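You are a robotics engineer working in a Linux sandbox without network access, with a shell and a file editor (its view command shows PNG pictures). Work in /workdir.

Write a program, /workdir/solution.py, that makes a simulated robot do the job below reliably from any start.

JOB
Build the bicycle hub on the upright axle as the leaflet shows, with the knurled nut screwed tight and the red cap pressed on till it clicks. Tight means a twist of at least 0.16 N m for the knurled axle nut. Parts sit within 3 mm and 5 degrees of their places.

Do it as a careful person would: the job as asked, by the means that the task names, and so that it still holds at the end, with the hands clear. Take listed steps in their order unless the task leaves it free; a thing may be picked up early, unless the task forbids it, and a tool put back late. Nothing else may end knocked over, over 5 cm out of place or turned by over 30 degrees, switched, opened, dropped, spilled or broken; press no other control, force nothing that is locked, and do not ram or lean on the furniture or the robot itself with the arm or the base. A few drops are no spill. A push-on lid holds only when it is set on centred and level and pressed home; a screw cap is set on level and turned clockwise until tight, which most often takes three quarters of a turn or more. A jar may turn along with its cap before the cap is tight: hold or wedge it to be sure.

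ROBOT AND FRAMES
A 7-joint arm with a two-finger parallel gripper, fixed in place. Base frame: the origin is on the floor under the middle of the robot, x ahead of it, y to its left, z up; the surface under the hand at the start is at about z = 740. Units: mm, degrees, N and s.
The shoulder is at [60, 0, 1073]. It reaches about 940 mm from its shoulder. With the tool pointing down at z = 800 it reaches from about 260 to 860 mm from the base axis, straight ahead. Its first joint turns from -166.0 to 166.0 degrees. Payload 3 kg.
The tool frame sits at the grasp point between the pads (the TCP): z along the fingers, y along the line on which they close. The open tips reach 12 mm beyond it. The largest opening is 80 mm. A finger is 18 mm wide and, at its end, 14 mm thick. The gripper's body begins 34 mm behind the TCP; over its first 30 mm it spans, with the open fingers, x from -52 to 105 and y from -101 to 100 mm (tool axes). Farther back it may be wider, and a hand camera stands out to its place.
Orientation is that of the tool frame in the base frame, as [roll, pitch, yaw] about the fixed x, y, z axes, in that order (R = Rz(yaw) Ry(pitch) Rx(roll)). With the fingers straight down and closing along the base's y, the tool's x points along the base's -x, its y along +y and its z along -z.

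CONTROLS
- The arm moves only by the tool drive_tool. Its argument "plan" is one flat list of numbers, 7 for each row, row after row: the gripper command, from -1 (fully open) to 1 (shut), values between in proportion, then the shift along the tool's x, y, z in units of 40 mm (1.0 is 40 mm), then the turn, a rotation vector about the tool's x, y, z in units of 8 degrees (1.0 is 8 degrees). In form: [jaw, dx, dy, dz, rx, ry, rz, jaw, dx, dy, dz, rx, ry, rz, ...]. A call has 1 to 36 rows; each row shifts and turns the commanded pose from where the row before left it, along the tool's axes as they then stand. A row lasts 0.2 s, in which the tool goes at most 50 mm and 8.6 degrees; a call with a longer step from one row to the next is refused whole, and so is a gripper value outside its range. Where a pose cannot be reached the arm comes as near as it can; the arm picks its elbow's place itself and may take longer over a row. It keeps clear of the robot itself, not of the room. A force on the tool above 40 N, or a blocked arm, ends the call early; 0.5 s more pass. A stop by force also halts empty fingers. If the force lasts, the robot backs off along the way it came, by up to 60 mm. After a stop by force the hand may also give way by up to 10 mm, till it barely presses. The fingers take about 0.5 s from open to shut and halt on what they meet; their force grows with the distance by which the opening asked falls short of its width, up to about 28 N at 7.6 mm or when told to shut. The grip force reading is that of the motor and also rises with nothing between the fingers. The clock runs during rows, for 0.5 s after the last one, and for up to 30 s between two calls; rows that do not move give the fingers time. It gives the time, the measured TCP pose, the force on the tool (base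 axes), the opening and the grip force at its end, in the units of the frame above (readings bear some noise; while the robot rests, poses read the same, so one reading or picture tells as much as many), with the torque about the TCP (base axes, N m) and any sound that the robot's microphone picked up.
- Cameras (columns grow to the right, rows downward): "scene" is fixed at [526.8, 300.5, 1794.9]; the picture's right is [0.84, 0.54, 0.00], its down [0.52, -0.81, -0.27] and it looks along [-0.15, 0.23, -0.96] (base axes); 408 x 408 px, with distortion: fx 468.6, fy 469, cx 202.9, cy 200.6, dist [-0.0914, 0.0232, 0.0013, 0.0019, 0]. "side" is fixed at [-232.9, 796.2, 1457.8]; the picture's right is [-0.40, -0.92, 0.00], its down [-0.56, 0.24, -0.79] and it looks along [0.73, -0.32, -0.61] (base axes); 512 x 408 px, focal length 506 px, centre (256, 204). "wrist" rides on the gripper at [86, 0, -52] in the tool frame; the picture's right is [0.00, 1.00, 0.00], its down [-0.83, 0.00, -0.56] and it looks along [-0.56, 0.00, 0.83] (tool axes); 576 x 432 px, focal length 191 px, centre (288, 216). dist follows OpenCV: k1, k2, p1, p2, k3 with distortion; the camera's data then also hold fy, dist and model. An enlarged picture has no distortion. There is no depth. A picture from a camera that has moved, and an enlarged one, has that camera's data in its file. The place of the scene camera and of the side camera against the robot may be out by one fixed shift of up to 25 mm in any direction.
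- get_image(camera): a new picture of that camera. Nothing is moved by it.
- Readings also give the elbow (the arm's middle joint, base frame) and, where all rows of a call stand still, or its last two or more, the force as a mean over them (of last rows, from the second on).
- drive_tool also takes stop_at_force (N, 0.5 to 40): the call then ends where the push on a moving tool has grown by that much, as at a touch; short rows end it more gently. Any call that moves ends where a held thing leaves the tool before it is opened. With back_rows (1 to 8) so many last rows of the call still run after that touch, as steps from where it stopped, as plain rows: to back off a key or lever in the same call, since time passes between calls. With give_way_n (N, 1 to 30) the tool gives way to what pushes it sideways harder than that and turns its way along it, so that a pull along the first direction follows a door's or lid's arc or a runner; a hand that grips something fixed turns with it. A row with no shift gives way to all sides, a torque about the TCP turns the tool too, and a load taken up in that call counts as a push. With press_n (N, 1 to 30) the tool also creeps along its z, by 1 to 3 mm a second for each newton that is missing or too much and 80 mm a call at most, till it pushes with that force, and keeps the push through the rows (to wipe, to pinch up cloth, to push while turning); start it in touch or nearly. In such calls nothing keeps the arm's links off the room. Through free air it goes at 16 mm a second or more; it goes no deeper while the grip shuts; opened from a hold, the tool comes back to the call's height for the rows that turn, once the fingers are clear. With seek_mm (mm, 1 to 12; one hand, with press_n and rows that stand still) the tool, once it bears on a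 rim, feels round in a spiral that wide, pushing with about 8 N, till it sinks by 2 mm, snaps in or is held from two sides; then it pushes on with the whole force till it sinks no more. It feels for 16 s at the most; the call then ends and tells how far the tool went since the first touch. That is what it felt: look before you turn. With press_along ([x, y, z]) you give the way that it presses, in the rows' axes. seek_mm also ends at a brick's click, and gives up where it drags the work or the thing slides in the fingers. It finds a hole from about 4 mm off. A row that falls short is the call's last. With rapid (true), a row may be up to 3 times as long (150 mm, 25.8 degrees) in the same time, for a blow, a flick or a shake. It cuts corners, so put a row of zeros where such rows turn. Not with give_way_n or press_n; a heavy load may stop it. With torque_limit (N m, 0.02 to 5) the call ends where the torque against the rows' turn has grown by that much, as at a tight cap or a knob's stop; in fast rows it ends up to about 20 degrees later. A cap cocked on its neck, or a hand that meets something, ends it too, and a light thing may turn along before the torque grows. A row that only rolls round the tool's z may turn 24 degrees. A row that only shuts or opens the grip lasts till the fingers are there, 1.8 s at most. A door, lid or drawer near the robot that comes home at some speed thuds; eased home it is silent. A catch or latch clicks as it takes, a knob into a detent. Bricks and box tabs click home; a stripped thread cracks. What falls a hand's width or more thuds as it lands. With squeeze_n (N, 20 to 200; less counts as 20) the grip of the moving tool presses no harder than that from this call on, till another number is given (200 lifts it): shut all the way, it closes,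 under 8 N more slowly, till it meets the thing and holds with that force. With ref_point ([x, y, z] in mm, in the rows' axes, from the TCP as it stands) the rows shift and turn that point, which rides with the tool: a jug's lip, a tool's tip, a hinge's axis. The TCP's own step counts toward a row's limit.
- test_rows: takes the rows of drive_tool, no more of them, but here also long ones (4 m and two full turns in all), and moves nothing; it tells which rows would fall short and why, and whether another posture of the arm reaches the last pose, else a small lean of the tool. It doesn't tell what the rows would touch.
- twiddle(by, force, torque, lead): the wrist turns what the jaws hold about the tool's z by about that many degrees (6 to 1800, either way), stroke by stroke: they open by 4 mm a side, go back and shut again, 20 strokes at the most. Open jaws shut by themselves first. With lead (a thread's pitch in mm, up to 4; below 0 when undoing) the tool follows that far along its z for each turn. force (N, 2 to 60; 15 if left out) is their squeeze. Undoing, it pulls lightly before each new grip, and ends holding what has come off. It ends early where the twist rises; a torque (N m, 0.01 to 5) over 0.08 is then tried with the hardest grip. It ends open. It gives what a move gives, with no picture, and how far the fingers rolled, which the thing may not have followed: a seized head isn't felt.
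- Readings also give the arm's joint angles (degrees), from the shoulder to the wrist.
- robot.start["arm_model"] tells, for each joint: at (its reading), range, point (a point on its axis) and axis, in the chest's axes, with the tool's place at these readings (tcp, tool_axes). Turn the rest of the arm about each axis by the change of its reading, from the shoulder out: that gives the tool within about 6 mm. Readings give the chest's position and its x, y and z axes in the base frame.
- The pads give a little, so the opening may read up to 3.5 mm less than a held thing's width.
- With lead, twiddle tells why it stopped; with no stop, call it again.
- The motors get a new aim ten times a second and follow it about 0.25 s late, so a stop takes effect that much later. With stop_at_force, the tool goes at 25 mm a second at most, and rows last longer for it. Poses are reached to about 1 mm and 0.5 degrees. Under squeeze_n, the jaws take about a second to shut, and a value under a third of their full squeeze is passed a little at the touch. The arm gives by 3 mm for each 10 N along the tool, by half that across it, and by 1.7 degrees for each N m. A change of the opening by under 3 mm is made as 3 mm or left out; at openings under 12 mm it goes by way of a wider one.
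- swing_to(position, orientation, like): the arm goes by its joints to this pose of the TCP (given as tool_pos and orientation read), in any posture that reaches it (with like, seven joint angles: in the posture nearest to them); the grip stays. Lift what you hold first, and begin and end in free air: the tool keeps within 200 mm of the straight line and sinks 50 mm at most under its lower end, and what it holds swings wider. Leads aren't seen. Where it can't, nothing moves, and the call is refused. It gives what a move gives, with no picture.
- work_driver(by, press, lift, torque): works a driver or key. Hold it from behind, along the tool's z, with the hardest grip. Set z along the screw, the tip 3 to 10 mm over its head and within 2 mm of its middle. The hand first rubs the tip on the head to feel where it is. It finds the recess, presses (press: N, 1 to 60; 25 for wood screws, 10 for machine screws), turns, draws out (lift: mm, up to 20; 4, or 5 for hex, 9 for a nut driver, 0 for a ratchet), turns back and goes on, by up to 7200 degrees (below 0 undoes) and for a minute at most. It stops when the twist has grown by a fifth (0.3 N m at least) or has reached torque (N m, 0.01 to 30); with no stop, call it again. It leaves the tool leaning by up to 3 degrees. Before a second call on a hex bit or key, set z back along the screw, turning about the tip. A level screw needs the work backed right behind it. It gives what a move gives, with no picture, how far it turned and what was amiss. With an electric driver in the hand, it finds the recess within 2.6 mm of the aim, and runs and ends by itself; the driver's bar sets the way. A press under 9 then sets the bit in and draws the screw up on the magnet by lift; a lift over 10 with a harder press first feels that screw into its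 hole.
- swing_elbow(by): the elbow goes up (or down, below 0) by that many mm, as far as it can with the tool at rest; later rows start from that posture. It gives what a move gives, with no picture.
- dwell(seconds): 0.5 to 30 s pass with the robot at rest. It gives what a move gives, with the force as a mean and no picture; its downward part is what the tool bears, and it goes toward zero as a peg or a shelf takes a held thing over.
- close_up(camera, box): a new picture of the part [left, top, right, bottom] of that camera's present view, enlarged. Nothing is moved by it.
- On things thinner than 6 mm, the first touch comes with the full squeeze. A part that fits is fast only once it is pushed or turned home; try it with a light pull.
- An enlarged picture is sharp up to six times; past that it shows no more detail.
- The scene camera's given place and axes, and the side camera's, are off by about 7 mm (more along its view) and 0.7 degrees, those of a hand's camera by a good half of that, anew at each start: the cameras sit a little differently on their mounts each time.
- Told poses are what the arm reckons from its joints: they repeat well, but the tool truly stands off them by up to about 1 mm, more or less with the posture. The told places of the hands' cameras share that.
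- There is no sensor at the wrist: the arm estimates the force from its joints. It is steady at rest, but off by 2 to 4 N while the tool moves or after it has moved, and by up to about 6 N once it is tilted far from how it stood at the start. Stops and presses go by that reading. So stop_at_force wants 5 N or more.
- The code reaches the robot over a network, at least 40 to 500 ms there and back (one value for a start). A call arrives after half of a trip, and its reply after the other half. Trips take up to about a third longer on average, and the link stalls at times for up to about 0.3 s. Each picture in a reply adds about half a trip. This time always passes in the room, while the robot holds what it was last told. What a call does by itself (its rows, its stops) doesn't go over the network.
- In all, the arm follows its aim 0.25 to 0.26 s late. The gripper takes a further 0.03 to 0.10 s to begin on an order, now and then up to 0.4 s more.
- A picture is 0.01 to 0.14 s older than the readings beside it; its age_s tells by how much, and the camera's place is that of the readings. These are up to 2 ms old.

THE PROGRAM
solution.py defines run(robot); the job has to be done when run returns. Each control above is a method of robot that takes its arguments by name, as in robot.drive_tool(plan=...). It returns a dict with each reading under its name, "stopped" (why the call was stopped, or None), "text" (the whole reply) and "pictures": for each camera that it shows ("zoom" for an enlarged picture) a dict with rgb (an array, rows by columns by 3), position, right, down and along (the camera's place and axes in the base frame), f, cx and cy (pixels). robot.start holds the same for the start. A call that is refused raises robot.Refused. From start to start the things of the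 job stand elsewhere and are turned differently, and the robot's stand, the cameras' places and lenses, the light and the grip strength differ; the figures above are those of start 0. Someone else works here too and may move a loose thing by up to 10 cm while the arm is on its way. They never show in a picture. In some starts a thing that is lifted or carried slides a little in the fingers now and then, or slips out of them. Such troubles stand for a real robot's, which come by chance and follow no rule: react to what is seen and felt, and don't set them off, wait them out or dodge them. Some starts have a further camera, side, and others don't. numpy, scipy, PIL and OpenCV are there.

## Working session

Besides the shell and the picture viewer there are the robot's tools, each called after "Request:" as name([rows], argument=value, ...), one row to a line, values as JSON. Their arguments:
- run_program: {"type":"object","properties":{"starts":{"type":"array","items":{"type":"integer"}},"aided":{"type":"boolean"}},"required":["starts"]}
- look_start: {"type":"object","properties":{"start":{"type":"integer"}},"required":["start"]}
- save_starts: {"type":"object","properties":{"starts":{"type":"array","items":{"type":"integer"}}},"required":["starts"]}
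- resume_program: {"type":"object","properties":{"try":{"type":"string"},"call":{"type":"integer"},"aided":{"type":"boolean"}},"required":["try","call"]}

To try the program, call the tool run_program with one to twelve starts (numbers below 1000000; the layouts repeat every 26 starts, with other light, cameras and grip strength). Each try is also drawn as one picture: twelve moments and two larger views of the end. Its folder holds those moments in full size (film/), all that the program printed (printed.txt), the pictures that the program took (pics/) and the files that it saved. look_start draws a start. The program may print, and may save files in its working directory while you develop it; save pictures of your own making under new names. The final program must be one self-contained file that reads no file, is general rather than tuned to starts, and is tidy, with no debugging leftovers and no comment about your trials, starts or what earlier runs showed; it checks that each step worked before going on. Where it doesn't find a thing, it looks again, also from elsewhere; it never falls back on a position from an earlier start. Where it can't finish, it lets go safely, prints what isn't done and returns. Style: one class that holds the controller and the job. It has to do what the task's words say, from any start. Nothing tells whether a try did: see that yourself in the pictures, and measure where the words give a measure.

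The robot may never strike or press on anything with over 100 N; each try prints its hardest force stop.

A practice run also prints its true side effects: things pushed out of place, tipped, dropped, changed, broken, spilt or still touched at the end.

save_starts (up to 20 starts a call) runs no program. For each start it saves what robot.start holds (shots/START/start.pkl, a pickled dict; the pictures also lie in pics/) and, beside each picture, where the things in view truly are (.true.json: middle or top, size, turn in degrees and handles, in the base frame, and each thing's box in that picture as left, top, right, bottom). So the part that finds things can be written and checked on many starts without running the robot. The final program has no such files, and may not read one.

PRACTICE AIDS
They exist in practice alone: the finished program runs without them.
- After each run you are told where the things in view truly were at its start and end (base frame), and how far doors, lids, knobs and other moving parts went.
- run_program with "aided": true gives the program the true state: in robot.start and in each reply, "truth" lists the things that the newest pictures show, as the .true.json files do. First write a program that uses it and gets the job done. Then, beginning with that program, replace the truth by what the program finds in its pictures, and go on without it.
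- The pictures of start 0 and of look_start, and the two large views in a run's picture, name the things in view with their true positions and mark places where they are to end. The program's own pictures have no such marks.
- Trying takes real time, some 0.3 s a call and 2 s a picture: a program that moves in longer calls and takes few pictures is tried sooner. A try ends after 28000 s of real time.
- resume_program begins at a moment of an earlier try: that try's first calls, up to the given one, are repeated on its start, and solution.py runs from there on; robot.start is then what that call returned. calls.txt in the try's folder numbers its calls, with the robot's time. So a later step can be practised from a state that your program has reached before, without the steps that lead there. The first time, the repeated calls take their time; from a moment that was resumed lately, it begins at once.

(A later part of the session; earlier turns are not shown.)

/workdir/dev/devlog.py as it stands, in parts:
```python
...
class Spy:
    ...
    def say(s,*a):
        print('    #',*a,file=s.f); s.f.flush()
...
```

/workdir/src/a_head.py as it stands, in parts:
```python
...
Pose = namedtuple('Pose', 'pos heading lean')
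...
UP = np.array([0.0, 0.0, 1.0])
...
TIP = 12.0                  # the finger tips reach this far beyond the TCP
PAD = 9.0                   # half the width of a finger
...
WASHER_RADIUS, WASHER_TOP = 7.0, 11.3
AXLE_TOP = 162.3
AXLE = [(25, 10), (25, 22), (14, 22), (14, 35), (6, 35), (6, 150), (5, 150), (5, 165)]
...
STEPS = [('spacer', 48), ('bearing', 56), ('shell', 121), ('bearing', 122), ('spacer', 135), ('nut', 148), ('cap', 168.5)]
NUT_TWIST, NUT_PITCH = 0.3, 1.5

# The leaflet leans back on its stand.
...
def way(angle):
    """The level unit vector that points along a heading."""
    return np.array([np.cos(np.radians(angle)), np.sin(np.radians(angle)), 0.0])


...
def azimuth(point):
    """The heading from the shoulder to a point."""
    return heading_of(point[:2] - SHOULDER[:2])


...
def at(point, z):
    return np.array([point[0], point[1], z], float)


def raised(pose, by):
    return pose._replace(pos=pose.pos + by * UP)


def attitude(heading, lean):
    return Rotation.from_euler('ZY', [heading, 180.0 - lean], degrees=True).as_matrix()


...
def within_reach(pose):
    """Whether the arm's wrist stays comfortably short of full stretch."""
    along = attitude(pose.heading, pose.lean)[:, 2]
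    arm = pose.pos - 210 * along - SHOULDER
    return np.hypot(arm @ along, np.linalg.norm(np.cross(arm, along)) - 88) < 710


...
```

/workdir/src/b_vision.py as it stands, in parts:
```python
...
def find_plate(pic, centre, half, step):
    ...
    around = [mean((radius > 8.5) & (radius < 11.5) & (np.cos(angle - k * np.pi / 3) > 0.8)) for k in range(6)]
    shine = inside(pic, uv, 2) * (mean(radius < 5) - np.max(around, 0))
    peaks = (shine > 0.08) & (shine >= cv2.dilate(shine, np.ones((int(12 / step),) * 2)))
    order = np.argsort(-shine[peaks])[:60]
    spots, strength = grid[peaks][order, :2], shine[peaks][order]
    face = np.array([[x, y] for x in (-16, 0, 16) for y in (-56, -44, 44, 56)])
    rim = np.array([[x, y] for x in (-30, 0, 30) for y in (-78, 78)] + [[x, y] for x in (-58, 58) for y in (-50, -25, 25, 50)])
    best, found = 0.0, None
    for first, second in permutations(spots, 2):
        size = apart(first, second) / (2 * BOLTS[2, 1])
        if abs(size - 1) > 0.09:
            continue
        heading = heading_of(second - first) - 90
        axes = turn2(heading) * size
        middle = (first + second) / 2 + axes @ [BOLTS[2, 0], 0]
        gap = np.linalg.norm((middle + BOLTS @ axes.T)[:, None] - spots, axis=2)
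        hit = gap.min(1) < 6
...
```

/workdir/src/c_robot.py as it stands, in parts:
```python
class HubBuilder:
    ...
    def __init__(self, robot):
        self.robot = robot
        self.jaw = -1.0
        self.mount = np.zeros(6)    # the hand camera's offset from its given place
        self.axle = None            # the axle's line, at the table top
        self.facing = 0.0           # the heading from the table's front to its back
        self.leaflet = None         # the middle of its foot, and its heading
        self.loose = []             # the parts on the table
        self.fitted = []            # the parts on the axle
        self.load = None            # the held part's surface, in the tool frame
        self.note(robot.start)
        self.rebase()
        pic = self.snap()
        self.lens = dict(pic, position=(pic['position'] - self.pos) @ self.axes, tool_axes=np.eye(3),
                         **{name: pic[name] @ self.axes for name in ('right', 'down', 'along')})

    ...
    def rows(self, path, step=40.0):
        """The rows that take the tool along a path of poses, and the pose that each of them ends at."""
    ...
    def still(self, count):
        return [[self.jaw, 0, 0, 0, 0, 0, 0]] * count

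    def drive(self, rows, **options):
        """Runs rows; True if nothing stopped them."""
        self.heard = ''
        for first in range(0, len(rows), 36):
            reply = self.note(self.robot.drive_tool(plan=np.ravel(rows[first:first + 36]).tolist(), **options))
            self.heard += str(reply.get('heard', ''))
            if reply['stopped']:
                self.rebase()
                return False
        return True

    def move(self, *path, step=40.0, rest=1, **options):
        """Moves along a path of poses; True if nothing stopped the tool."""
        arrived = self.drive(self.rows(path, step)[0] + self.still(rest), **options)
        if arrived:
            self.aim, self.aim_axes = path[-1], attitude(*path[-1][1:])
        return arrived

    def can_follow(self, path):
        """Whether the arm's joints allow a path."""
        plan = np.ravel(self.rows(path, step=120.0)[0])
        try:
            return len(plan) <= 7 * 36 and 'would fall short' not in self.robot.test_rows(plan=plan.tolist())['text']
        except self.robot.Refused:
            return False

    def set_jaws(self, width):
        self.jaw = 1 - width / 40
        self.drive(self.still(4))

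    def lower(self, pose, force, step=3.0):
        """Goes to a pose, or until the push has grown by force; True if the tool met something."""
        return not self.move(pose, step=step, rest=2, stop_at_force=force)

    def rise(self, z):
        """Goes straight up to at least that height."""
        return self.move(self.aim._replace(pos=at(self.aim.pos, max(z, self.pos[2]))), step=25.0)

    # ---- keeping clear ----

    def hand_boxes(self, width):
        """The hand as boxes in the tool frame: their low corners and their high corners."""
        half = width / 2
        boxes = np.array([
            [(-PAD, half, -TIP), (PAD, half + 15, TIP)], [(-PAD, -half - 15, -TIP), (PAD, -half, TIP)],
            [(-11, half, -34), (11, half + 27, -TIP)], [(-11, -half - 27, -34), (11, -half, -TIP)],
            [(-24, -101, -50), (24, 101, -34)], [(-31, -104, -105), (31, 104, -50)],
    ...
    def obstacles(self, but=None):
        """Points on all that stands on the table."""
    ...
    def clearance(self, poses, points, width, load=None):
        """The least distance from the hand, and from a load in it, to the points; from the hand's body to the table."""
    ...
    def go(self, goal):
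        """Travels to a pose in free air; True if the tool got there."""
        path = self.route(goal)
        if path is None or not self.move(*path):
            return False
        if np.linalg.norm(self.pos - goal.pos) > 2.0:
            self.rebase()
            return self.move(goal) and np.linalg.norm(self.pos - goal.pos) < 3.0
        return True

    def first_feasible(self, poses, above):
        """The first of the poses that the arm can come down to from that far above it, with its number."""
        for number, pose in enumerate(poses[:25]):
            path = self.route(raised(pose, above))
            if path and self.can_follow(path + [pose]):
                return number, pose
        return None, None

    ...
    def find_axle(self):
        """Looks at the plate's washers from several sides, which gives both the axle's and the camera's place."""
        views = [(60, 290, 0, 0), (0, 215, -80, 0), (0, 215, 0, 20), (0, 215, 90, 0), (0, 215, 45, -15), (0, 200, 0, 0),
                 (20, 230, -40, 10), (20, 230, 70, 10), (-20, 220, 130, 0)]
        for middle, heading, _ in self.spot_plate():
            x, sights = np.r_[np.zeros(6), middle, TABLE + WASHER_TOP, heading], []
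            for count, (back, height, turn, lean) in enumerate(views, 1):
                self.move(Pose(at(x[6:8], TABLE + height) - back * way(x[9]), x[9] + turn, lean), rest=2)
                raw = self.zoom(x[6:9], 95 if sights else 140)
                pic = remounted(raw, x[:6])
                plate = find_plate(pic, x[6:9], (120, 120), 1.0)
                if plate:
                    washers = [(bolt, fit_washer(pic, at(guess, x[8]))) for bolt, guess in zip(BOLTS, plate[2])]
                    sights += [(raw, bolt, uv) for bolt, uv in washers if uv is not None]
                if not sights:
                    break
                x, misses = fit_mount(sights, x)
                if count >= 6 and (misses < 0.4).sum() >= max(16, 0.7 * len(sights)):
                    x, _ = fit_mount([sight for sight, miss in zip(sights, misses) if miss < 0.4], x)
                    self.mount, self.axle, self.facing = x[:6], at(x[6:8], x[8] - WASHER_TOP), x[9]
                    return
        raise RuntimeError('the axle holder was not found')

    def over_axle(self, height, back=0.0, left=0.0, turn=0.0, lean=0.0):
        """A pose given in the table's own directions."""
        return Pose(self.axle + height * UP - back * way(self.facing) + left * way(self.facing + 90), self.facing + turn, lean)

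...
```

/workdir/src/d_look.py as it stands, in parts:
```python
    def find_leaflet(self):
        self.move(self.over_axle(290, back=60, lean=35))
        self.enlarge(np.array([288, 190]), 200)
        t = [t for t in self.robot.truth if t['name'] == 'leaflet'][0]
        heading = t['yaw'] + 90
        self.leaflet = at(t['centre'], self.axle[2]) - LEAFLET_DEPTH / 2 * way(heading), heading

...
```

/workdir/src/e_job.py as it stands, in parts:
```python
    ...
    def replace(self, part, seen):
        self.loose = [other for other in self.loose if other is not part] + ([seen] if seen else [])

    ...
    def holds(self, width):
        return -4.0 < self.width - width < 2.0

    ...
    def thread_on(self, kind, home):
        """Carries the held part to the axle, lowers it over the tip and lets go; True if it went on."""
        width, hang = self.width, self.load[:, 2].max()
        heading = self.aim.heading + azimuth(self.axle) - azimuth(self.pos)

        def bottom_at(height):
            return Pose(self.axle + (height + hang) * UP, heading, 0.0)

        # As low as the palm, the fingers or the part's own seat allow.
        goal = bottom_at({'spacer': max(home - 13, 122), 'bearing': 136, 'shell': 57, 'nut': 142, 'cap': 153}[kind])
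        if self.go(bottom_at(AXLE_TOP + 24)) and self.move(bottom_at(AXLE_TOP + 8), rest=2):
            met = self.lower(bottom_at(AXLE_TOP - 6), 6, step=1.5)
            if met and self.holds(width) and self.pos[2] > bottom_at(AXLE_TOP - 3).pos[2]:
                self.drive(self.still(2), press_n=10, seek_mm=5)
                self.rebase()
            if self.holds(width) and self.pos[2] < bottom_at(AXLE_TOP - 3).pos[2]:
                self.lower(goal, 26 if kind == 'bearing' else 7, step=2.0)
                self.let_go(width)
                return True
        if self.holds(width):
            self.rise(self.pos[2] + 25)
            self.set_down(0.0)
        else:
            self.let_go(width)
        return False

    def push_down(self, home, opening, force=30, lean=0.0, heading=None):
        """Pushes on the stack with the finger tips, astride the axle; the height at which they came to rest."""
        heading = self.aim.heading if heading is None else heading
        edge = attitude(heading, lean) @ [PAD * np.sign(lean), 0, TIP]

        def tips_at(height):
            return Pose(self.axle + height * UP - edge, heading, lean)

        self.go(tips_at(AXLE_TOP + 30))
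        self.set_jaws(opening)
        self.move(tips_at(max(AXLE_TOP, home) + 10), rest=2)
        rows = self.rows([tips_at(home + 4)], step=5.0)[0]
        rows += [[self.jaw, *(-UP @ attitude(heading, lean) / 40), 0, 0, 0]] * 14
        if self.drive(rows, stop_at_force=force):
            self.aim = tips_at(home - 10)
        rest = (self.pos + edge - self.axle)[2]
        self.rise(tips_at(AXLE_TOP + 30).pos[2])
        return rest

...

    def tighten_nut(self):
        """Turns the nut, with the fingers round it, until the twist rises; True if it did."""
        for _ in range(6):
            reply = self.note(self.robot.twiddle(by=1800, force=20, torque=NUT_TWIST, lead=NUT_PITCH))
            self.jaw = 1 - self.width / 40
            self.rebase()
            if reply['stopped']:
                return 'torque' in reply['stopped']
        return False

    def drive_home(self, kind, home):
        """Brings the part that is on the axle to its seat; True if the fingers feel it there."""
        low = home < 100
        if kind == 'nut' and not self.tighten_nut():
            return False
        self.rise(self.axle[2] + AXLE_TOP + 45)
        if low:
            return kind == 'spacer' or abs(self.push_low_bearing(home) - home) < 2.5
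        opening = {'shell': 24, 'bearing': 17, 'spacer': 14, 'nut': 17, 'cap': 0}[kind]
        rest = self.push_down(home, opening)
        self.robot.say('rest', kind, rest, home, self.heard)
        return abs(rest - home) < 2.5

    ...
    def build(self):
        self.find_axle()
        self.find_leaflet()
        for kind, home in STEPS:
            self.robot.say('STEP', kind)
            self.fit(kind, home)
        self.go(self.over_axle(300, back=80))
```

```bash
cd /workdir; cat runs/012_start1/trace.txt | cut -c1-260 | head -105
```

```text
1 snap<__init__ get_image 
2 find_axle 8  t 2.9 [520.9, 64.9, 1030.3] [180, 0, 180] F [0, 0, 0] w 80.1 q [6, -11, 2, 138, 0, 54, 8]  
3 zoom<find_axle close_up 
4 find_axle 13  t 6.6 [572.8, 81.2, 955.5] [-180, 0, 100] F [0, -1, 1] w 80.1 q [4, 4, 5, 132, 0, 44, 89]  
5 zoom<find_axle close_up 
6 find_axle 13  t 10.3 [570.3, 80.8, 955.3] [-180, 20, -180] F [0, 0, -1] w 80.1 q [3, -1, 5, 146, -12, 15, 18]  
7 zoom<find_axle close_up 
8 find_axle 15  t 14.4 [570.2, 80.7, 955.1] [-180, 0, -90] F [-1, 0, 0] w 80.1 q [4, 4, 5, 132, -1, 44, -80]  
9 zoom<find_axle close_up 
10 find_axle 9  t 17.3 [570.1, 81.0, 955.0] [-180, -15, -135] F [0, 0, 0] w 80.1 q [8, 10, 4, 122, -10, 61, -27]  
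11 zoom<find_axle close_up 
12 find_axle 9  t 20.2 [570.2, 81.1, 940.3] [-180, 0, 180] F [0, 0, -1] w 80.1 q [8, 6, 1, 133, 0, 42, 9]  
13 zoom<find_axle close_up 
14 find_leaflet 6  t 22.5 [510.0, 80.9, 1030.2] [-180, 35, -180] F [0, 2, -1] w 80.1 q [0, -22, 8, 162, -19, 6, 27]  
15 find_leaflet close_up 
    # STEP spacer
16 go<survey<fetch 9  t 25.3 [420.0, 80.8, 1100.0] [180, 0, 180] F [0, 1, -1] w 80.1 q [16, -33, -2, 146, -1, 67, 14]  
17 snap<survey<fetch get_image 
18 survey<fetch close_up 
19 survey<fetch close_up 
20 survey<fetch close_up 
21 survey<fetch close_up 
22 survey<fetch close_up 
23 survey<fetch close_up 
24 can_follow<first_feasible<plan_grip test_rows every row is in reach
25 set_jaws<close_in<fetch 4  t 29.4 [420.1, 80.7, 1099.9] [180, 0, 180] F [0, 1, -1] w 35.9 q [16, -33, -2, 146, -1, 67, 14]  
26 go<close_in<fetch 12  t 32.4 [472.3, 162.2, 837.5] [180, 0, -158] F [0, 0, 0] w 35.9 q [22, 10, 0, 148, 0, 22, 0]  
27 zoom<inspect<close_in close_up 
28 take<fetch 2  t 33.8 [472.6, 161.7, 833.1] [-180, 0, -159] F [-1, 0, 0] w 35.9 q [22, 11, 0, 148, 0, 21, 0]  
29 lower<take<fetch 16 [8] t 37.7 [472.7, 161.6, 764.0] [-180, 0, -159] F [-1, 0, 1] w 35.9 q [21, 23, 0, 146, 0, 11, 0]  
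30 lower<take<fetch 9 [8] t 40.2 [472.5, 161.4, 752.4] [-180, 0, -159] F [-1, -1, 1] w 35.9 q [21, 25, 0, 145, 0, 10, 0]  
31 set_jaws<take<fetch 4  t 41.9 [472.4, 161.4, 752.4] [-180, 0, -159] F [-1, -1, 0] w 17.9 q [21, 25, 0, 145, 0, 10, 0]  
      truth axle spacer [473.0, 162.0, 747.0] yaw -6.0 tilt 0
32 go<thread_on 11  t 44.8 [570.1, 80.6, 938.3] [180, 0, -171] F [-1, 0, 0] w 17.9 q [14, 6, -5, 133, 1, 41, -1]  
      truth axle spacer [571.0, 81.0, 933.0] yaw -18.0 tilt 0
33 thread_on 3  t 46.1 [570.2, 80.7, 922.7] [180, 0, -171] F [-1, -1, 0] w 17.9 q [14, 7, -5, 134, 1, 39, -1]  
      truth axle spacer [571.0, 81.0, 917.0] yaw -18.0 tilt 0
34 lower<thread_on 12 [6] t 48.6 [570.2, 80.5, 912.2] [180, 0, -171] F [-1, 0, 0] w 17.9 q [14, 9, -5, 134, 1, 38, -1] stopped in row 9: the force on the tool changed by as much as was asked 
      truth axle spacer [571.0, 81.0, 907.0] yaw -18.0 tilt 0
35 thread_on 2 [10, 5] t 59.8 [569.0, 79.3, 868.0] [-180, 1, -171] F [1, 1, -1] w 17.9 q [14, 14, -5, 135, 2, 30, -1] stopped in row 2: it sank and bears again, or is held from two sides ['the tool went since the first touch: [-0.6, -0.5, 0.2]']
      truth axle spacer [570.0, 79.0, 862.0] yaw -19.0 tilt 0
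36 lower<thread_on 6 [7] t 61.6 [569.5, 79.7, 874.1] [180, 0, -171] F [-2, -1, -1] w 17.9 q [14, 13, -4, 134, 2, 32, -1]  
      truth axle spacer [570.0, 80.0, 868.0] yaw -19.0 tilt 0
37 set_jaws<let_go<thread_on 4  t 63.3 [569.8, 79.5, 874.2] [180, 0, -171] F [1, 0, -1] w 34.1 q [13, 13, -4, 134, 2, 32, -2]  
      truth axle spacer [570.0, 80.0, 781.0] yaw -19.0 tilt 0
38 rise<drive_home 4  t 64.8 [570.3, 79.6, 946.7] [180, 0, -171] F [1, 0, -1] w 34.1 q [14, 5, -5, 133, 1, 42, 0]  
39 go<top_on_axle 5  t 66.5 [520.4, 79.8, 953.8] [180, 0, 180] F [0, 0, -1] w 34.1 q [14, -4, -4, 142, 0, 42, 10]  
40 zoom<top_on_axle close_up 
    # STEP bearing
41 can_follow<first_feasible<plan_grip test_rows every row is in reach
42 set_jaws<close_in<fetch 4  t 69.0 [520.6, 79.8, 953.9] [180, 0, 180] F [0, 0, -1] w 45.0 q [14, -4, -4, 142, 0, 42, 10]  
43 go<close_in<fetch 9  t 71.5 [676.5, 75.2, 836.8] [180, 0, -158] F [0, 0, 0] w 45.0 q [10, 32, -3, 111, 2, 38, -17]  
44 zoom<inspect<close_in close_up 
45 take<fetch 2  t 72.9 [676.2, 75.4, 831.0] [180, 0, -158] F [-1, 0, 0] w 45.0 q [10, 32, -3, 111, 2, 37, -17]  
46 lower<take<fetch 16 [8] t 76.8 [676.1, 76.0, 762.9] [180, 0, -158] F [-1, -1, 1] w 45.0 q [9, 40, -2, 109, 3, 31, -17]  
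47 lower<take<fetch 9 [8] t 79.3 [676.1, 76.1, 752.5] [-180, 0, -158] F [-1, 0, 3] w 45.0 q [9, 42, -2, 109, 3, 30, -17]  
48 set_jaws<take<fetch 4  t 81.0 [675.8, 76.1, 752.5] [180, 0, -158] F [-1, 0, 3] w 26.8 q [9, 42, -2, 109, 3, 30, -17]  
49 go<thread_on 10  t 83.7 [570.2, 79.5, 937.2] [180, 0, -156] F [0, -1, 0] w 26.8 q [11, 6, -2, 133, 0, 41, -15]  
      truth sealed bearing [570.0, 80.0, 929.0] yaw -42.0 tilt 0
50 thread_on 3  t 85.0 [570.3, 79.7, 921.9] [180, 0, -156] F [0, -2, 0] w 26.8 q [11, 8, -2, 134, 0, 39, -15]  
      truth sealed bearing [571.0, 80.0, 913.0] yaw -42.0 tilt 0
51 lower<thread_on 12 [6] t 88.1 [570.5, 79.5, 907.3] [180, 0, -156] F [-1, -1, 0] w 26.8 q [10, 9, -2, 134, 1, 37, -16]  
      truth sealed bearing [571.0, 80.0, 899.0] yaw -42.0 tilt 0
52 lower<thread_on 13 [26] t 91.4 [570.7, 79.8, 894.2] [-180, 0, -156] F [-5, 0, 14] w 26.5 q [10, 11, -2, 134, 1, 35, -16]  
      truth sealed bearing [571.0, 80.0, 886.0] yaw -40.0 tilt 3
53 set_jaws<let_go<thread_on 4  t 93.5 [570.7, 79.8, 894.1] [180, 0, -156] F [-1, -1, 1] w 42.6 q [10, 11, -2, 134, 1, 35, -15]  
      truth sealed bearing [571.0, 80.0, 886.0] yaw -40.0 tilt 4
54 rise<drive_home 4  t 95.0 [570.2, 79.0, 946.7] [180, 0, -156] F [-1, -1, -1] w 42.6 q [10, 5, -2, 133, 0, 42, -15]  
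55 rise<push_low_bearing<drive_home 2  t 96.1 [570.2, 79.0, 946.7] [180, 0, -156] F [-1, -1, -1] w 42.6 q [10, 5, -2, 133, 0, 42, -15]  
56 can_follow<first_feasible<push_low_bearing test_rows every row is in reach
57 go<push_down<push_low_bearing 11  t 99.3 [566.2, 76.4, 946.3] [180, 55, -141] F [-1, 0, -1] w 42.6 q [6, 0, -1, 145, 117, 30, -141]  
58 set_jaws<push_down<push_low_bearing 4  t 101.0 [566.2, 76.4, 946.3] [180, 55, -141] F [0, 0, -1] w 16.6 q [6, 0, -1, 145, 117, 30, -141]  
59 push_down<push_low_bearing<drive_home 3  t 102.3 [566.9, 76.1, 925.7] [180, 55, -141] F [-1, 1, 0] w 16.6 q [6, 4, -1, 144, 120, 32, -145]  
60 push_down<push_low_bearing<drive_home 36 [34] t 104.9 [572.4, 79.6, 901.3] [-180, 57, -141] F [-1, 2, 2] w 16.6 q [6, 8, -1, 143, 125, 36, -151] stopped in row 10: the force on the tool changed by as much as was asked 
      truth sealed bearing [570.0, 80.0, 885.0] yaw -40.0 tilt 13
61 rise<push_down<push_low_bearing 3  t 106.2 [571.6, 79.3, 945.3] [-180, 57, -141] F [-1, 2, -1] w 16.6 q [6, 1, -1, 144, 119, 32, -143]  
62 go<top_on_axle 17  t 110.3 [520.0, 79.1, 954.6] [180, 0, -180] F [0, 0, -1] w 16.6 q [9, -4, 1, 142, 0, 41, 10]  
63 zoom<top_on_axle close_up 
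64 rise<drive_home 2  t 111.6 [520.0, 79.1, 954.5] [180, 0, -180] F [0, 0, -1] w 16.6 q [9, -4, 1, 142, 0, 41, 10]  
65 rise<push_low_bearing<drive_home 2  t 112.7 [520.0, 79.1, 954.5] [180, 0, -180] F [0, 0, -1] w 16.6 q [9, -4, 1, 142, 0, 41, 10]  
66 can_follow<first_feasible<push_low_bearing test_rows every row is in reach
67 go<push_down<push_low_bearing 17  t 117.0 [566.3, 76.5, 945.8] [-180, 55, -141] F [0, 1, -1] w 16.6 q [8, 0, -2, 145, 118, 30, -142]  
68 set_jaws<push_down<push_low_bearing 4  t 118.5 [566.3, 76.5, 945.9] [-180, 55, -141] F [0, 1, -1] w 16.6 q [8, 0, -2, 145, 118, 30, -142]  
69 push_down<push_low_bearing<drive_home 3  t 119.8 [566.1, 76.5, 925.8] [-180, 55, -141] F [0, 0, 0] w 16.6 q [8, 3, -2, 144, 120, 32, -146]  
70 push_down<push_low_bearing<drive_home 36 [34] t 122.4 [571.9, 78.9, 901.6] [-179, 57, -140] F [-1, 1, 1] w 16.6 q [7, 8, -3, 143, 125, 36, -152] stopped in row 10: the force on the tool changed by as much as was asked 
      truth sealed bearing [570.0, 80.0, 884.0] yaw -40.0 tilt 12
71 rise<push_down<push_low_bearing 3  t 123.7 [571.8, 79.5, 945.1] [180, 57, -141] F [-2, 0, -2] w 16.6 q [8, 1, -2, 144, 119, 32, -144]  
72 go<top_on_axle 17  t 127.8 [521.0, 80.3, 953.6] [-180, 0, -180] F [0, 0, 0] w 16.6 q [10, -3, -1, 142, 0, 42, 10]  
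73 zoom<top_on_axle close_up 
74 rise<drive_home 2  t 129.2 [520.9, 80.5, 952.5] [-180, 0, -180] F [0, -1, 0] w 16.6 q [10, -3, -1, 142, 0, 41, 10]  
75 rise<push_low_bearing<drive_home 2  t 130.3 [521.1, 80.5, 951.7] [-180, 0, -180] F [0, -1, 0] w 16.6 q [10, -3, -1, 142, 0, 41, 10]  
76 can_follow<first_feasible<push_low_bearing test_rows every row is in reach
77 go<push_down<push_low_bearing 17  t 134.6 [567.2, 77.3, 945.5] [180, 55, -141] F [-2, 0, -1] w 16.6 q [8, 1, -2, 144, 117, 30, -141]  
78 set_jaws<push_down<push_low_bearing 4  t 136.0 [567.1, 77.3, 945.4] [180, 55, -141] F [-2, 0, -1] w 16.6 q [8, 1, -2, 144, 117, 30, -141]  
79 push_down<push_low_bearing<drive_home 3  t 137.3 [566.9, 77.3, 925.7] [180, 55, -141] F [-1, 1, -1] w 16.6 q [8, 4, -2, 144, 121, 32, -145]  
80 push_down<push_low_bearing<drive_home 36 [34] t 139.9 [572.0, 78.7, 901.2] [-180, 57, -141] F [-1, -1, 3] w 16.6 q [7, 8, -3, 143, 125, 36, -152] stopped in row 10: the force on the tool passed its limit at 43 N (the readings are from after the stop) 
81 rise<push_down<push_low_bearing 3  t 141.2 [572.2, 79.5, 945.0] [-180, 57, -141] F [-1, 0, -2] w 16.6 q [8, 1, -2, 144, 120, 32, -144]  
82 go<top_on_axle 17  t 145.3 [520.0, 80.0, 954.3] [-180, 0, 180] F [1, -1, 0] w 16.6 q [11, -4, -1, 142, 0, 42, 10]  
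83 zoom<top_on_axle close_up 
84 rise<drive_home 2  t 146.7 [520.1, 80.2, 953.3] [-180, 0, 180] F [1, -1, 1] w 16.6 q [11, -4, -1, 142, 0, 41, 10]  
85 rise<push_low_bearing<drive_home 2  t 147.8 [519.9, 80.2, 952.2] [-180, 0, 180] F [1, -1, 1] w 16.6 q [11, -3, -1, 142, 0, 41, 10]  
86 can_follow<first_feasible<push_low_bearing test_rows every row is in reach
87 go<push_down<push_low_bearing 17  t 152.1 [566.0, 77.3, 945.5] [180, 55, -141] F [-1, 1, -1] w 16.6 q [9, 0, -3, 144, 118, 30, -141]  
88 set_jaws<push_down<push_low_bearing 4  t 153.6 [566.0, 77.5, 945.5] [180, 55, -141] F [0, 1, 0] w 16.6 q [9, 0, -3, 144, 118, 30, -141]  
89 push_down<push_low_bearing<drive_home 3  t 154.9 [566.5, 77.3, 925.5] [180, 55, -141] F [-1, 0, -1] w 16.6 q [8, 4, -3, 144, 121, 32, -146]  
```

```bash
cd /workdir; python - <<'EOF'
s=open('src/c_robot.py').read()
old=s[s.index("    def move(self, *path"):s.index("    def can_follow")]
new='''    def move(self, *path, step=40.0, rest=1, **options):
        """Moves along a path of poses; True if nothing stopped the tool."""
        if not self.drive(self.rows(path, step)[0] + self.still(rest), **options):
            return False
        self.aim, self.aim_axes = path[-1], attitude(*path[-1][1:])
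        if not options:
            # In free air the measured pose shows, but for some friction, what the commanded one really is.
            miss, twist = self.pos - self.aim.pos, Rotation.from_matrix(self.axes @ self.aim_axes.T).as_rotvec()
            share = 0.6 if np.linalg.norm(miss) < 2 else 1.0
            self.aim = self.aim._replace(pos=self.aim.pos + share * miss)
            self.aim_axes = Rotation.from_rotvec(share * twist).as_matrix() @ self.aim_axes
        return True

'''
s=s.replace(old,new)
old=s[s.index("    def rise(self"):s.index("    # ---- keeping clear")]
new='''    def rise(self, z):
        """Goes straight up to that height, if the tool is under it."""
        if self.pos[2] < z - 1:
            self.move(self.aim._replace(pos=at(self.pos, z)), step=25.0)

'''
s=s.replace(old,new)
old=s[s.index("        if np.linalg.norm(self.pos - goal.pos) > 2.0:"):s.index("    def first_feasible")]
new='''        if np.linalg.norm(self.pos - goal.pos) > 2.0:
            self.move(goal)
        return np.linalg.norm(self.pos - goal.pos) < 3.0

'''
s=s.replace(old,new)
old=s[s.index("    def over_axle"):s.index("    def over_axle")+10]
new='''    def feel_axle(self):
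        """Shuts the fingers on the axle's tip from two sides: the hand centres on it and so shows its place."""
        self.set_jaws(30)
        for turn in (90, 0):
            pose = self.over_axle(AXLE_TOP + 1, turn=turn)
            self.move(raised(pose, 25))
            blocked = self.lower(pose, 8, step=5.0)
            self.set_jaws(0)
            if blocked or not self.holds(AXLE_TIP):
                self.set_jaws(30)
                raise RuntimeError('the axle is not where its holder was seen')
            across = way(pose.heading + 90)
            self.robot.say('felt', (self.pos - self.axle) @ across)
            self.tip = self.tip + (self.pos - self.tip) @ across * across
            self.set_jaws(30)
            self.move(raised(pose, 25))

'''+old
s=s.replace(old,new)
s=s.replace("""x[8] - WASHER_TOP), x[9]
""","""x[8] - WASHER_TOP), x[9]
                    self.tip = self.axle.copy()
""")
s=s.replace("""        self.facing = 0.0 ""","""        self.tip = None             # the same, as the fingers feel it
        self.facing = 0.0 """)
open('src/c_robot.py','w').write(s)
s=open('src/a_head.py').read()
s=s.replace("AXLE_TOP = 162.3","AXLE_TOP, AXLE_TIP = 162.3, 10.0")
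open('src/a_head.py','w').write(s)
s=open('src/e_job.py').read()
s=s.replace("return Pose(self.axle + (height + hang) * UP, heading, 0.0)","return Pose(self.tip + (height + hang) * UP, heading, 0.0)")
old=s[s.index("    def push_down"):s.index("    def tighten_nut")]
new='''    def push_down(self, home, opening, heading, lean=0.0, ahead=0.0):
        """Pushes on the stack with the finger tips, astride the axle; the height at which they came to rest.

        The arm gives under the load, so the push goes in short strokes, each steered back onto the axle's line.
        """
        edge = attitude(heading, lean) @ [PAD * np.sign(lean), 0, TIP] - ahead * way(heading)

        def tips_at(height):
            return Pose(self.tip + height * UP - edge, heading, lean)

        def height():
            return (self.pos + edge - self.tip)[2]

        self.go(tips_at(AXLE_TOP + 30))
        self.set_jaws(opening)
        self.move(tips_at(max(AXLE_TOP, home) + 10), rest=2)
        self.lower(tips_at(home), 6, step=4.0)
        idle = self.reply['contact_force'][2]
        for _ in range(40):
            before, push = height(), self.reply['contact_force'][2] - idle
            if push > HARDEST_PUSH or before < home - 1.5 or (lean and before < home + 0.7) or self.pos[2] < self.tip[2] + AXLE_TOP - 32 and not lean:
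                break
            stroke = np.clip(before - home, 2.0, 4.0 if push < 12 else 8.0)
            miss = (tips_at(before).pos - self.pos) * 0.8
            self.move(Pose(self.aim.pos + miss - stroke * UP, heading, lean), step=2.0, stop_at_force=max(HARDEST_PUSH + 2 - push, 6))
            if self.reply['stopped']:
                break
        rest = height()
        self.rise(tips_at(AXLE_TOP + 30).pos[2])
        return rest

    def push_low_bearing(self, home):
        """Pushes the first bearing down to its spacer. The palm would meet the axle, so the hand leans far over."""
        lean, opening, plans = 55.0, 17.0, []
        self.push_down(AXLE_TOP - 43, opening, self.aim.heading)
        points = self.obstacles()
        points = points[np.hypot(*(points - self.axle)[:, :2].T) > 16]
        for turn in range(-90, 151, 15):
            heading = azimuth(self.axle) + turn
            pose = Pose(self.axle + home * UP - attitude(heading, lean) @ [PAD, 0, TIP], heading, lean)
            room = self.clearance([raised(pose, by) for by in range(0, 140, 20)], points, opening)
            if within_reach(pose) and room > 3:
                plans.append((abs(turn - 55) / 40 + max(12 - room, 0), pose))
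        _, pose = self.first_feasible([pose for _, pose in sorted(plans, key=lambda plan: plan[0])], AXLE_TOP + 30 - home)
        if pose is None:
            raise RuntimeError('the hand has no room beside the axle')
        return self.push_down(home, opening, pose.heading, lean)

'''
s=s.replace(old,new)
s=s.replace("rest = self.push_down(home, opening)","rest = self.push_down(home, opening, self.aim.heading)")
s=s.replace("self.lower(goal, 26 if kind == 'bearing' else 7, step=2.0)","self.lower(goal, 12 if kind == 'bearing' else 7, step=2.0)")
s=s.replace("        self.find_leaflet()\n","        self.feel_axle()\n        self.find_leaflet()\n")
open('src/e_job.py','w').write(s)
s=open('src/a_head.py').read()
s=s.replace("NUT_TWIST, NUT_PITCH = 0.3, 1.5","NUT_TWIST, NUT_PITCH = 0.3, 1.5\nHARDEST_PUSH = 31.0")
open('src/a_head.py','w').write(s)
s=open('src/c_robot.py').read()
s=s.replace("""        self.heard = ''
        for first""","""        for first""").replace("        self.load = None            # the held","        self.heard = ''\n        self.load = None            # the held")
open('src/c_robot.py','w').write(s)
EOF
cat > dev/mk.sh <<'EOF'
cd /workdir; cat src/a_head.py src/b_vision.py src/c_robot.py src/d_look.py src/e_job.py dev/devlog.py src/z_dev.py > solution.py; python -c "import ast;ast.parse(open('solution.py').read())"
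EOF
sh dev/mk.sh
```

```text
(no output)
```

Request:
run_program(starts=[1], aided=true)

```text
start 1: the program ran to its end; ended at 772 s after 222 calls; force stops 1, the hardest at 47 N; side effects: none; picture: runs/013_start1/film.png
truly, at the start (base frame, mm): axle spacer middle [473.0, 161.0, 746.0], turned -6.0 degrees; sealed bearing middle [676.0, 76.0, 744.0], turned -44.0 degrees; hub shell middle [597.0, 375.0, 776.0], turned -23.0 degrees; sealed bearing middle [383.0, -118.0, 744.0], turned -2.0 degrees; axle spacer middle [627.0, -35.0, 746.0], turned -148.0 degrees; knurled axle nut middle [552.0, 188.0, 746.0], turned 153.0 degrees; axle end cap middle [538.0, -24.0, 747.0], turned -144.0 degrees
truly, at the end (base frame, mm): axle spacer middle [570.0, 80.0, 781.0], turned -6.0 degrees; sealed bearing middle [570.0, 80.0, 792.0], turned -48.0 degrees; hub shell middle [570.0, 80.0, 825.0], turned -50.0 degrees; sealed bearing middle [570.0, 80.0, 858.0], turned 27.0 degrees; axle spacer middle [570.0, 80.0, 868.0], turned -135.0 degrees; knurled axle nut middle [570.0, 80.0, 882.0], turned 143.0 degrees; axle end cap middle [538.0, -24.0, 747.0], turned -144.0 degrees; leaflet middle [867.0, -7.0, 873.0], turned -96.0 degrees
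FAILED the nut did not go home
```

```bash
cd /workdir; cat runs/013_start1/trace.txt | sed 's/ q \[[^]]*\]//; s/the force on the tool //' | grep -v close_up | cut -c1-200 | sed -n '8,24p;48,100p'
```

```text
14 set_jaws<feel_axle 4  t 22.5 [570.2, 79.8, 940.0] [180, 0, 180] F [0, 0, -1] w 29.9  
15 feel_axle 14  t 26.0 [570.3, 80.1, 928.1] [180, 0, -90] F [0, 0, 0] w 29.9  
16 lower<feel_axle 7 [8] t 28.1 [570.9, 80.2, 903.2] [-180, 0, -90] F [0, 0, 0] w 29.9  
17 set_jaws<feel_axle 4  t 29.8 [570.4, 80.2, 903.2] [-180, 0, -90] F [-2, 0, 0] w 9.6  
    # felt -0.14870380996737
18 set_jaws<feel_axle 4  t 31.5 [570.2, 80.1, 903.1] [-180, 0, -90] F [0, 0, 0] w 29.6  
19 feel_axle 2  t 32.5 [570.0, 80.1, 928.2] [-180, 0, -90] F [0, 0, 0] w 29.6  
20 feel_axle 14  t 36.0 [570.3, 80.1, 928.0] [-180, 0, 180] F [0, 0, 0] w 29.6  
21 lower<feel_axle 7 [8] t 38.1 [570.4, 80.1, 903.4] [-180, 0, 180] F [0, 0, 1] w 29.6  
22 set_jaws<feel_axle 4  t 39.8 [570.4, 79.8, 903.5] [-180, 0, 180] F [0, -2, 1] w 9.6  
    # felt -0.0995663179862688
23 set_jaws<feel_axle 4  t 41.5 [570.4, 79.8, 903.5] [-180, 0, 180] F [0, 0, 0] w 29.6  
24 feel_axle 2  t 42.6 [570.5, 79.9, 928.1] [-180, 0, 180] F [0, 0, -1] w 29.6  
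25 find_leaflet 6  t 44.5 [510.2, 79.3, 1029.9] [180, 35, 180] F [0, 1, -1] w 29.6  
    # STEP spacer
27 go<survey<fetch 9  t 47.2 [420.3, 80.2, 1100.1] [180, 0, -180] F [0, -1, 0] w 29.6  
28 snap<survey<fetch get_image 
53 go<close_in<fetch 9  t 85.5 [675.8, 75.8, 837.0] [-180, 0, -158] F [0, 0, 1] w 45.0  
55 take<fetch 2  t 86.9 [675.7, 76.1, 832.2] [-180, 0, -158] F [0, 0, 1] w 45.0  
56 lower<take<fetch 16 [8] t 90.8 [676.2, 76.5, 764.1] [180, 0, -158] F [-1, 0, 0] w 45.0  
57 lower<take<fetch 9 [8] t 93.3 [676.2, 75.9, 752.6] [180, 0, -158] F [-1, 0, 1] w 45.0  
58 set_jaws<take<fetch 4  t 95.0 [675.5, 76.7, 752.6] [180, 0, -158] F [0, 0, 2] w 26.8  
      truth sealed bearing [676.0, 77.0, 744.0] yaw -44.0 tilt 0
59 go<thread_on 10  t 97.7 [571.0, 79.3, 938.4] [180, 0, -156] F [0, 0, -1] w 26.8  
      truth sealed bearing [571.0, 80.0, 930.0] yaw -42.0 tilt 0
60 thread_on 3  t 99.0 [570.8, 79.6, 923.1] [-180, 0, -156] F [-1, 0, 0] w 26.8  
      truth sealed bearing [571.0, 80.0, 914.0] yaw -43.0 tilt 0
61 lower<thread_on 12 [6] t 102.0 [570.8, 79.7, 909.3] [-180, 0, -156] F [0, 0, 0] w 26.8  
      truth sealed bearing [571.0, 80.0, 901.0] yaw -42.0 tilt 0
62 lower<thread_on 13 [12] t 105.1 [570.5, 79.7, 895.1] [-180, 0, -156] F [0, 1, 1] w 26.8 stopped in row 12: changed by as much as was asked 
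      truth sealed bearing [571.0, 80.0, 887.0] yaw -41.0 tilt 2
63 set_jaws<let_go<thread_on 4  t 106.8 [570.4, 79.7, 895.1] [-180, 0, -156] F [0, 0, 1] w 42.6  
64 rise<drive_home 4  t 108.3 [570.5, 79.8, 947.8] [-180, 0, -156] F [-1, 0, 0] w 42.6  
65 go<push_down<push_low_bearing 4  t 109.8 [570.5, 79.8, 943.7] [-180, 0, -156] F [0, 0, 1] w 42.6  
66 set_jaws<push_down<push_low_bearing 4  t 111.5 [570.5, 79.8, 943.7] [-180, 0, -156] F [0, 0, 0] w 16.6  
67 push_down<push_low_bearing<drive_home 3  t 112.8 [569.9, 79.4, 924.5] [-180, 0, -156] F [0, -1, 1] w 16.6  
68 lower<push_down<push_low_bearing 16 [6] t 114.9 [570.2, 79.5, 903.3] [-180, 0, -156] F [-1, 0, 0] w 16.6 stopped in row 7: changed by as much as was asked 
      truth sealed bearing [571.0, 80.0, 887.0] yaw -41.0 tilt 1
69 push_down<push_low_bearing<drive_home 4 [33.0] t 116.4 [570.4, 79.3, 903.1] [180, 0, -156] F [-4, -3, 9] w 16.9  
70 push_down<push_low_bearing<drive_home 4 [24.5] t 117.9 [570.3, 79.3, 902.9] [180, 0, -156] F [-7, -4, 16] w 16.9  
      truth sealed bearing [571.0, 80.0, 886.0] yaw -41.0 tilt 1
71 push_down<push_low_bearing<drive_home 6 [17.6] t 119.8 [570.2, 79.6, 895.9] [180, 0, -156] F [-8, -4, 21] w 16.9  
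      truth sealed bearing [570.0, 80.0, 880.0] yaw -41.0 tilt 0
72 push_down<push_low_bearing<drive_home 6 [12.399999999999999] t 121.7 [570.0, 79.2, 888.5] [180, 0, -156] F [-9, -3, 21] w 16.6  
      truth sealed bearing [570.0, 80.0, 872.0] yaw -41.0 tilt 0
73 push_down<push_low_bearing<drive_home 6 [12.399999999999999] t 123.5 [570.4, 79.4, 880.0] [180, 0, -156] F [-9, -7, 21] w 16.6  
      truth sealed bearing [570.0, 80.0, 864.0] yaw -42.0 tilt 0
74 push_down<push_low_bearing<drive_home 6 [12.8] t 125.4 [570.3, 79.5, 872.3] [180, 0, -156] F [-10, -8, 22] w 16.6  
      truth sealed bearing [570.0, 80.0, 856.0] yaw -42.0 tilt 0
75 push_down<push_low_bearing<drive_home 3 [11.0] t 126.7 [570.2, 79.6, 870.5] [180, 0, -156] F [-10, -8, 22] w 16.6  
      truth sealed bearing [570.0, 80.0, 854.0] yaw -42.0 tilt 0
76 push_down<push_low_bearing<drive_home 3 [11.3] t 128.0 [570.5, 79.6, 868.3] [180, 0, -156] F [-9, -8, 22] w 16.6  
      truth sealed bearing [570.0, 80.0, 852.0] yaw -42.0 tilt 0
77 rise<push_down<push_low_bearing 5  t 129.7 [570.3, 79.7, 944.4] [180, 0, -156] F [0, -1, -1] w 16.6  
78 can_follow<first_feasible<push_low_bearing test_rows every row is in reach
79 go<push_down<push_low_bearing 11  t 132.9 [566.4, 77.2, 946.3] [-180, 55, -141] F [-2, 0, -1] w 16.6  
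80 set_jaws<push_down<push_low_bearing 4  t 134.3 [566.4, 77.2, 946.3] [180, 55, -141] F [-2, 0, -1] w 16.6  
81 push_down<push_low_bearing<drive_home 3  t 135.6 [567.2, 76.7, 926.3] [180, 55, -141] F [-1, 0, 0] w 16.6  
82 lower<push_down<push_low_bearing 32 [6] t 139.7 [566.7, 75.9, 870.3] [180, 55, -141] F [0, 1, -1] w 16.6 stopped in row 17: changed by as much as was asked 
83 push_down<push_low_bearing<drive_home 4 [33.0] t 141.2 [567.5, 77.4, 869.9] [-180, 55, -141] F [0, 1, 9] w 16.6  
84 push_down<push_low_bearing<drive_home 4 [23.0] t 142.7 [567.8, 78.0, 868.6] [-180, 56, -141] F [2, 2, 16] w 16.6  
      truth sealed bearing [570.0, 80.0, 851.0] yaw -42.0 tilt 6
85 push_down<push_low_bearing<drive_home 6 [16.4] t 144.5 [567.5, 76.6, 861.9] [-180, 56, -141] F [1, 2, 17] w 16.9  
      truth sealed bearing [570.0, 80.0, 844.0] yaw -40.0 tilt 6
86 push_down<push_low_bearing<drive_home 6 [15.299999999999997] t 146.4 [566.5, 76.4, 852.9] [-180, 56, -141] F [2, -1, 16] w 17.2  
      truth sealed bearing [570.0, 80.0, 835.0] yaw -41.0 tilt 5
87 push_down<push_low_bearing<drive_home 6 [16.2] t 148.3 [567.4, 77.0, 845.2] [-180, 56, -141] F [2, 1, 17] w 16.9  
      truth sealed bearing [570.0, 80.0, 827.0] yaw -44.0 tilt 6
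88 push_down<push_low_bearing<drive_home 6 [15.2] t 150.2 [566.1, 76.0, 837.1] [-180, 56, -141] F [1, 0, 16] w 16.9  
      truth sealed bearing [570.0, 80.0, 819.0] yaw -46.0 tilt 3
```

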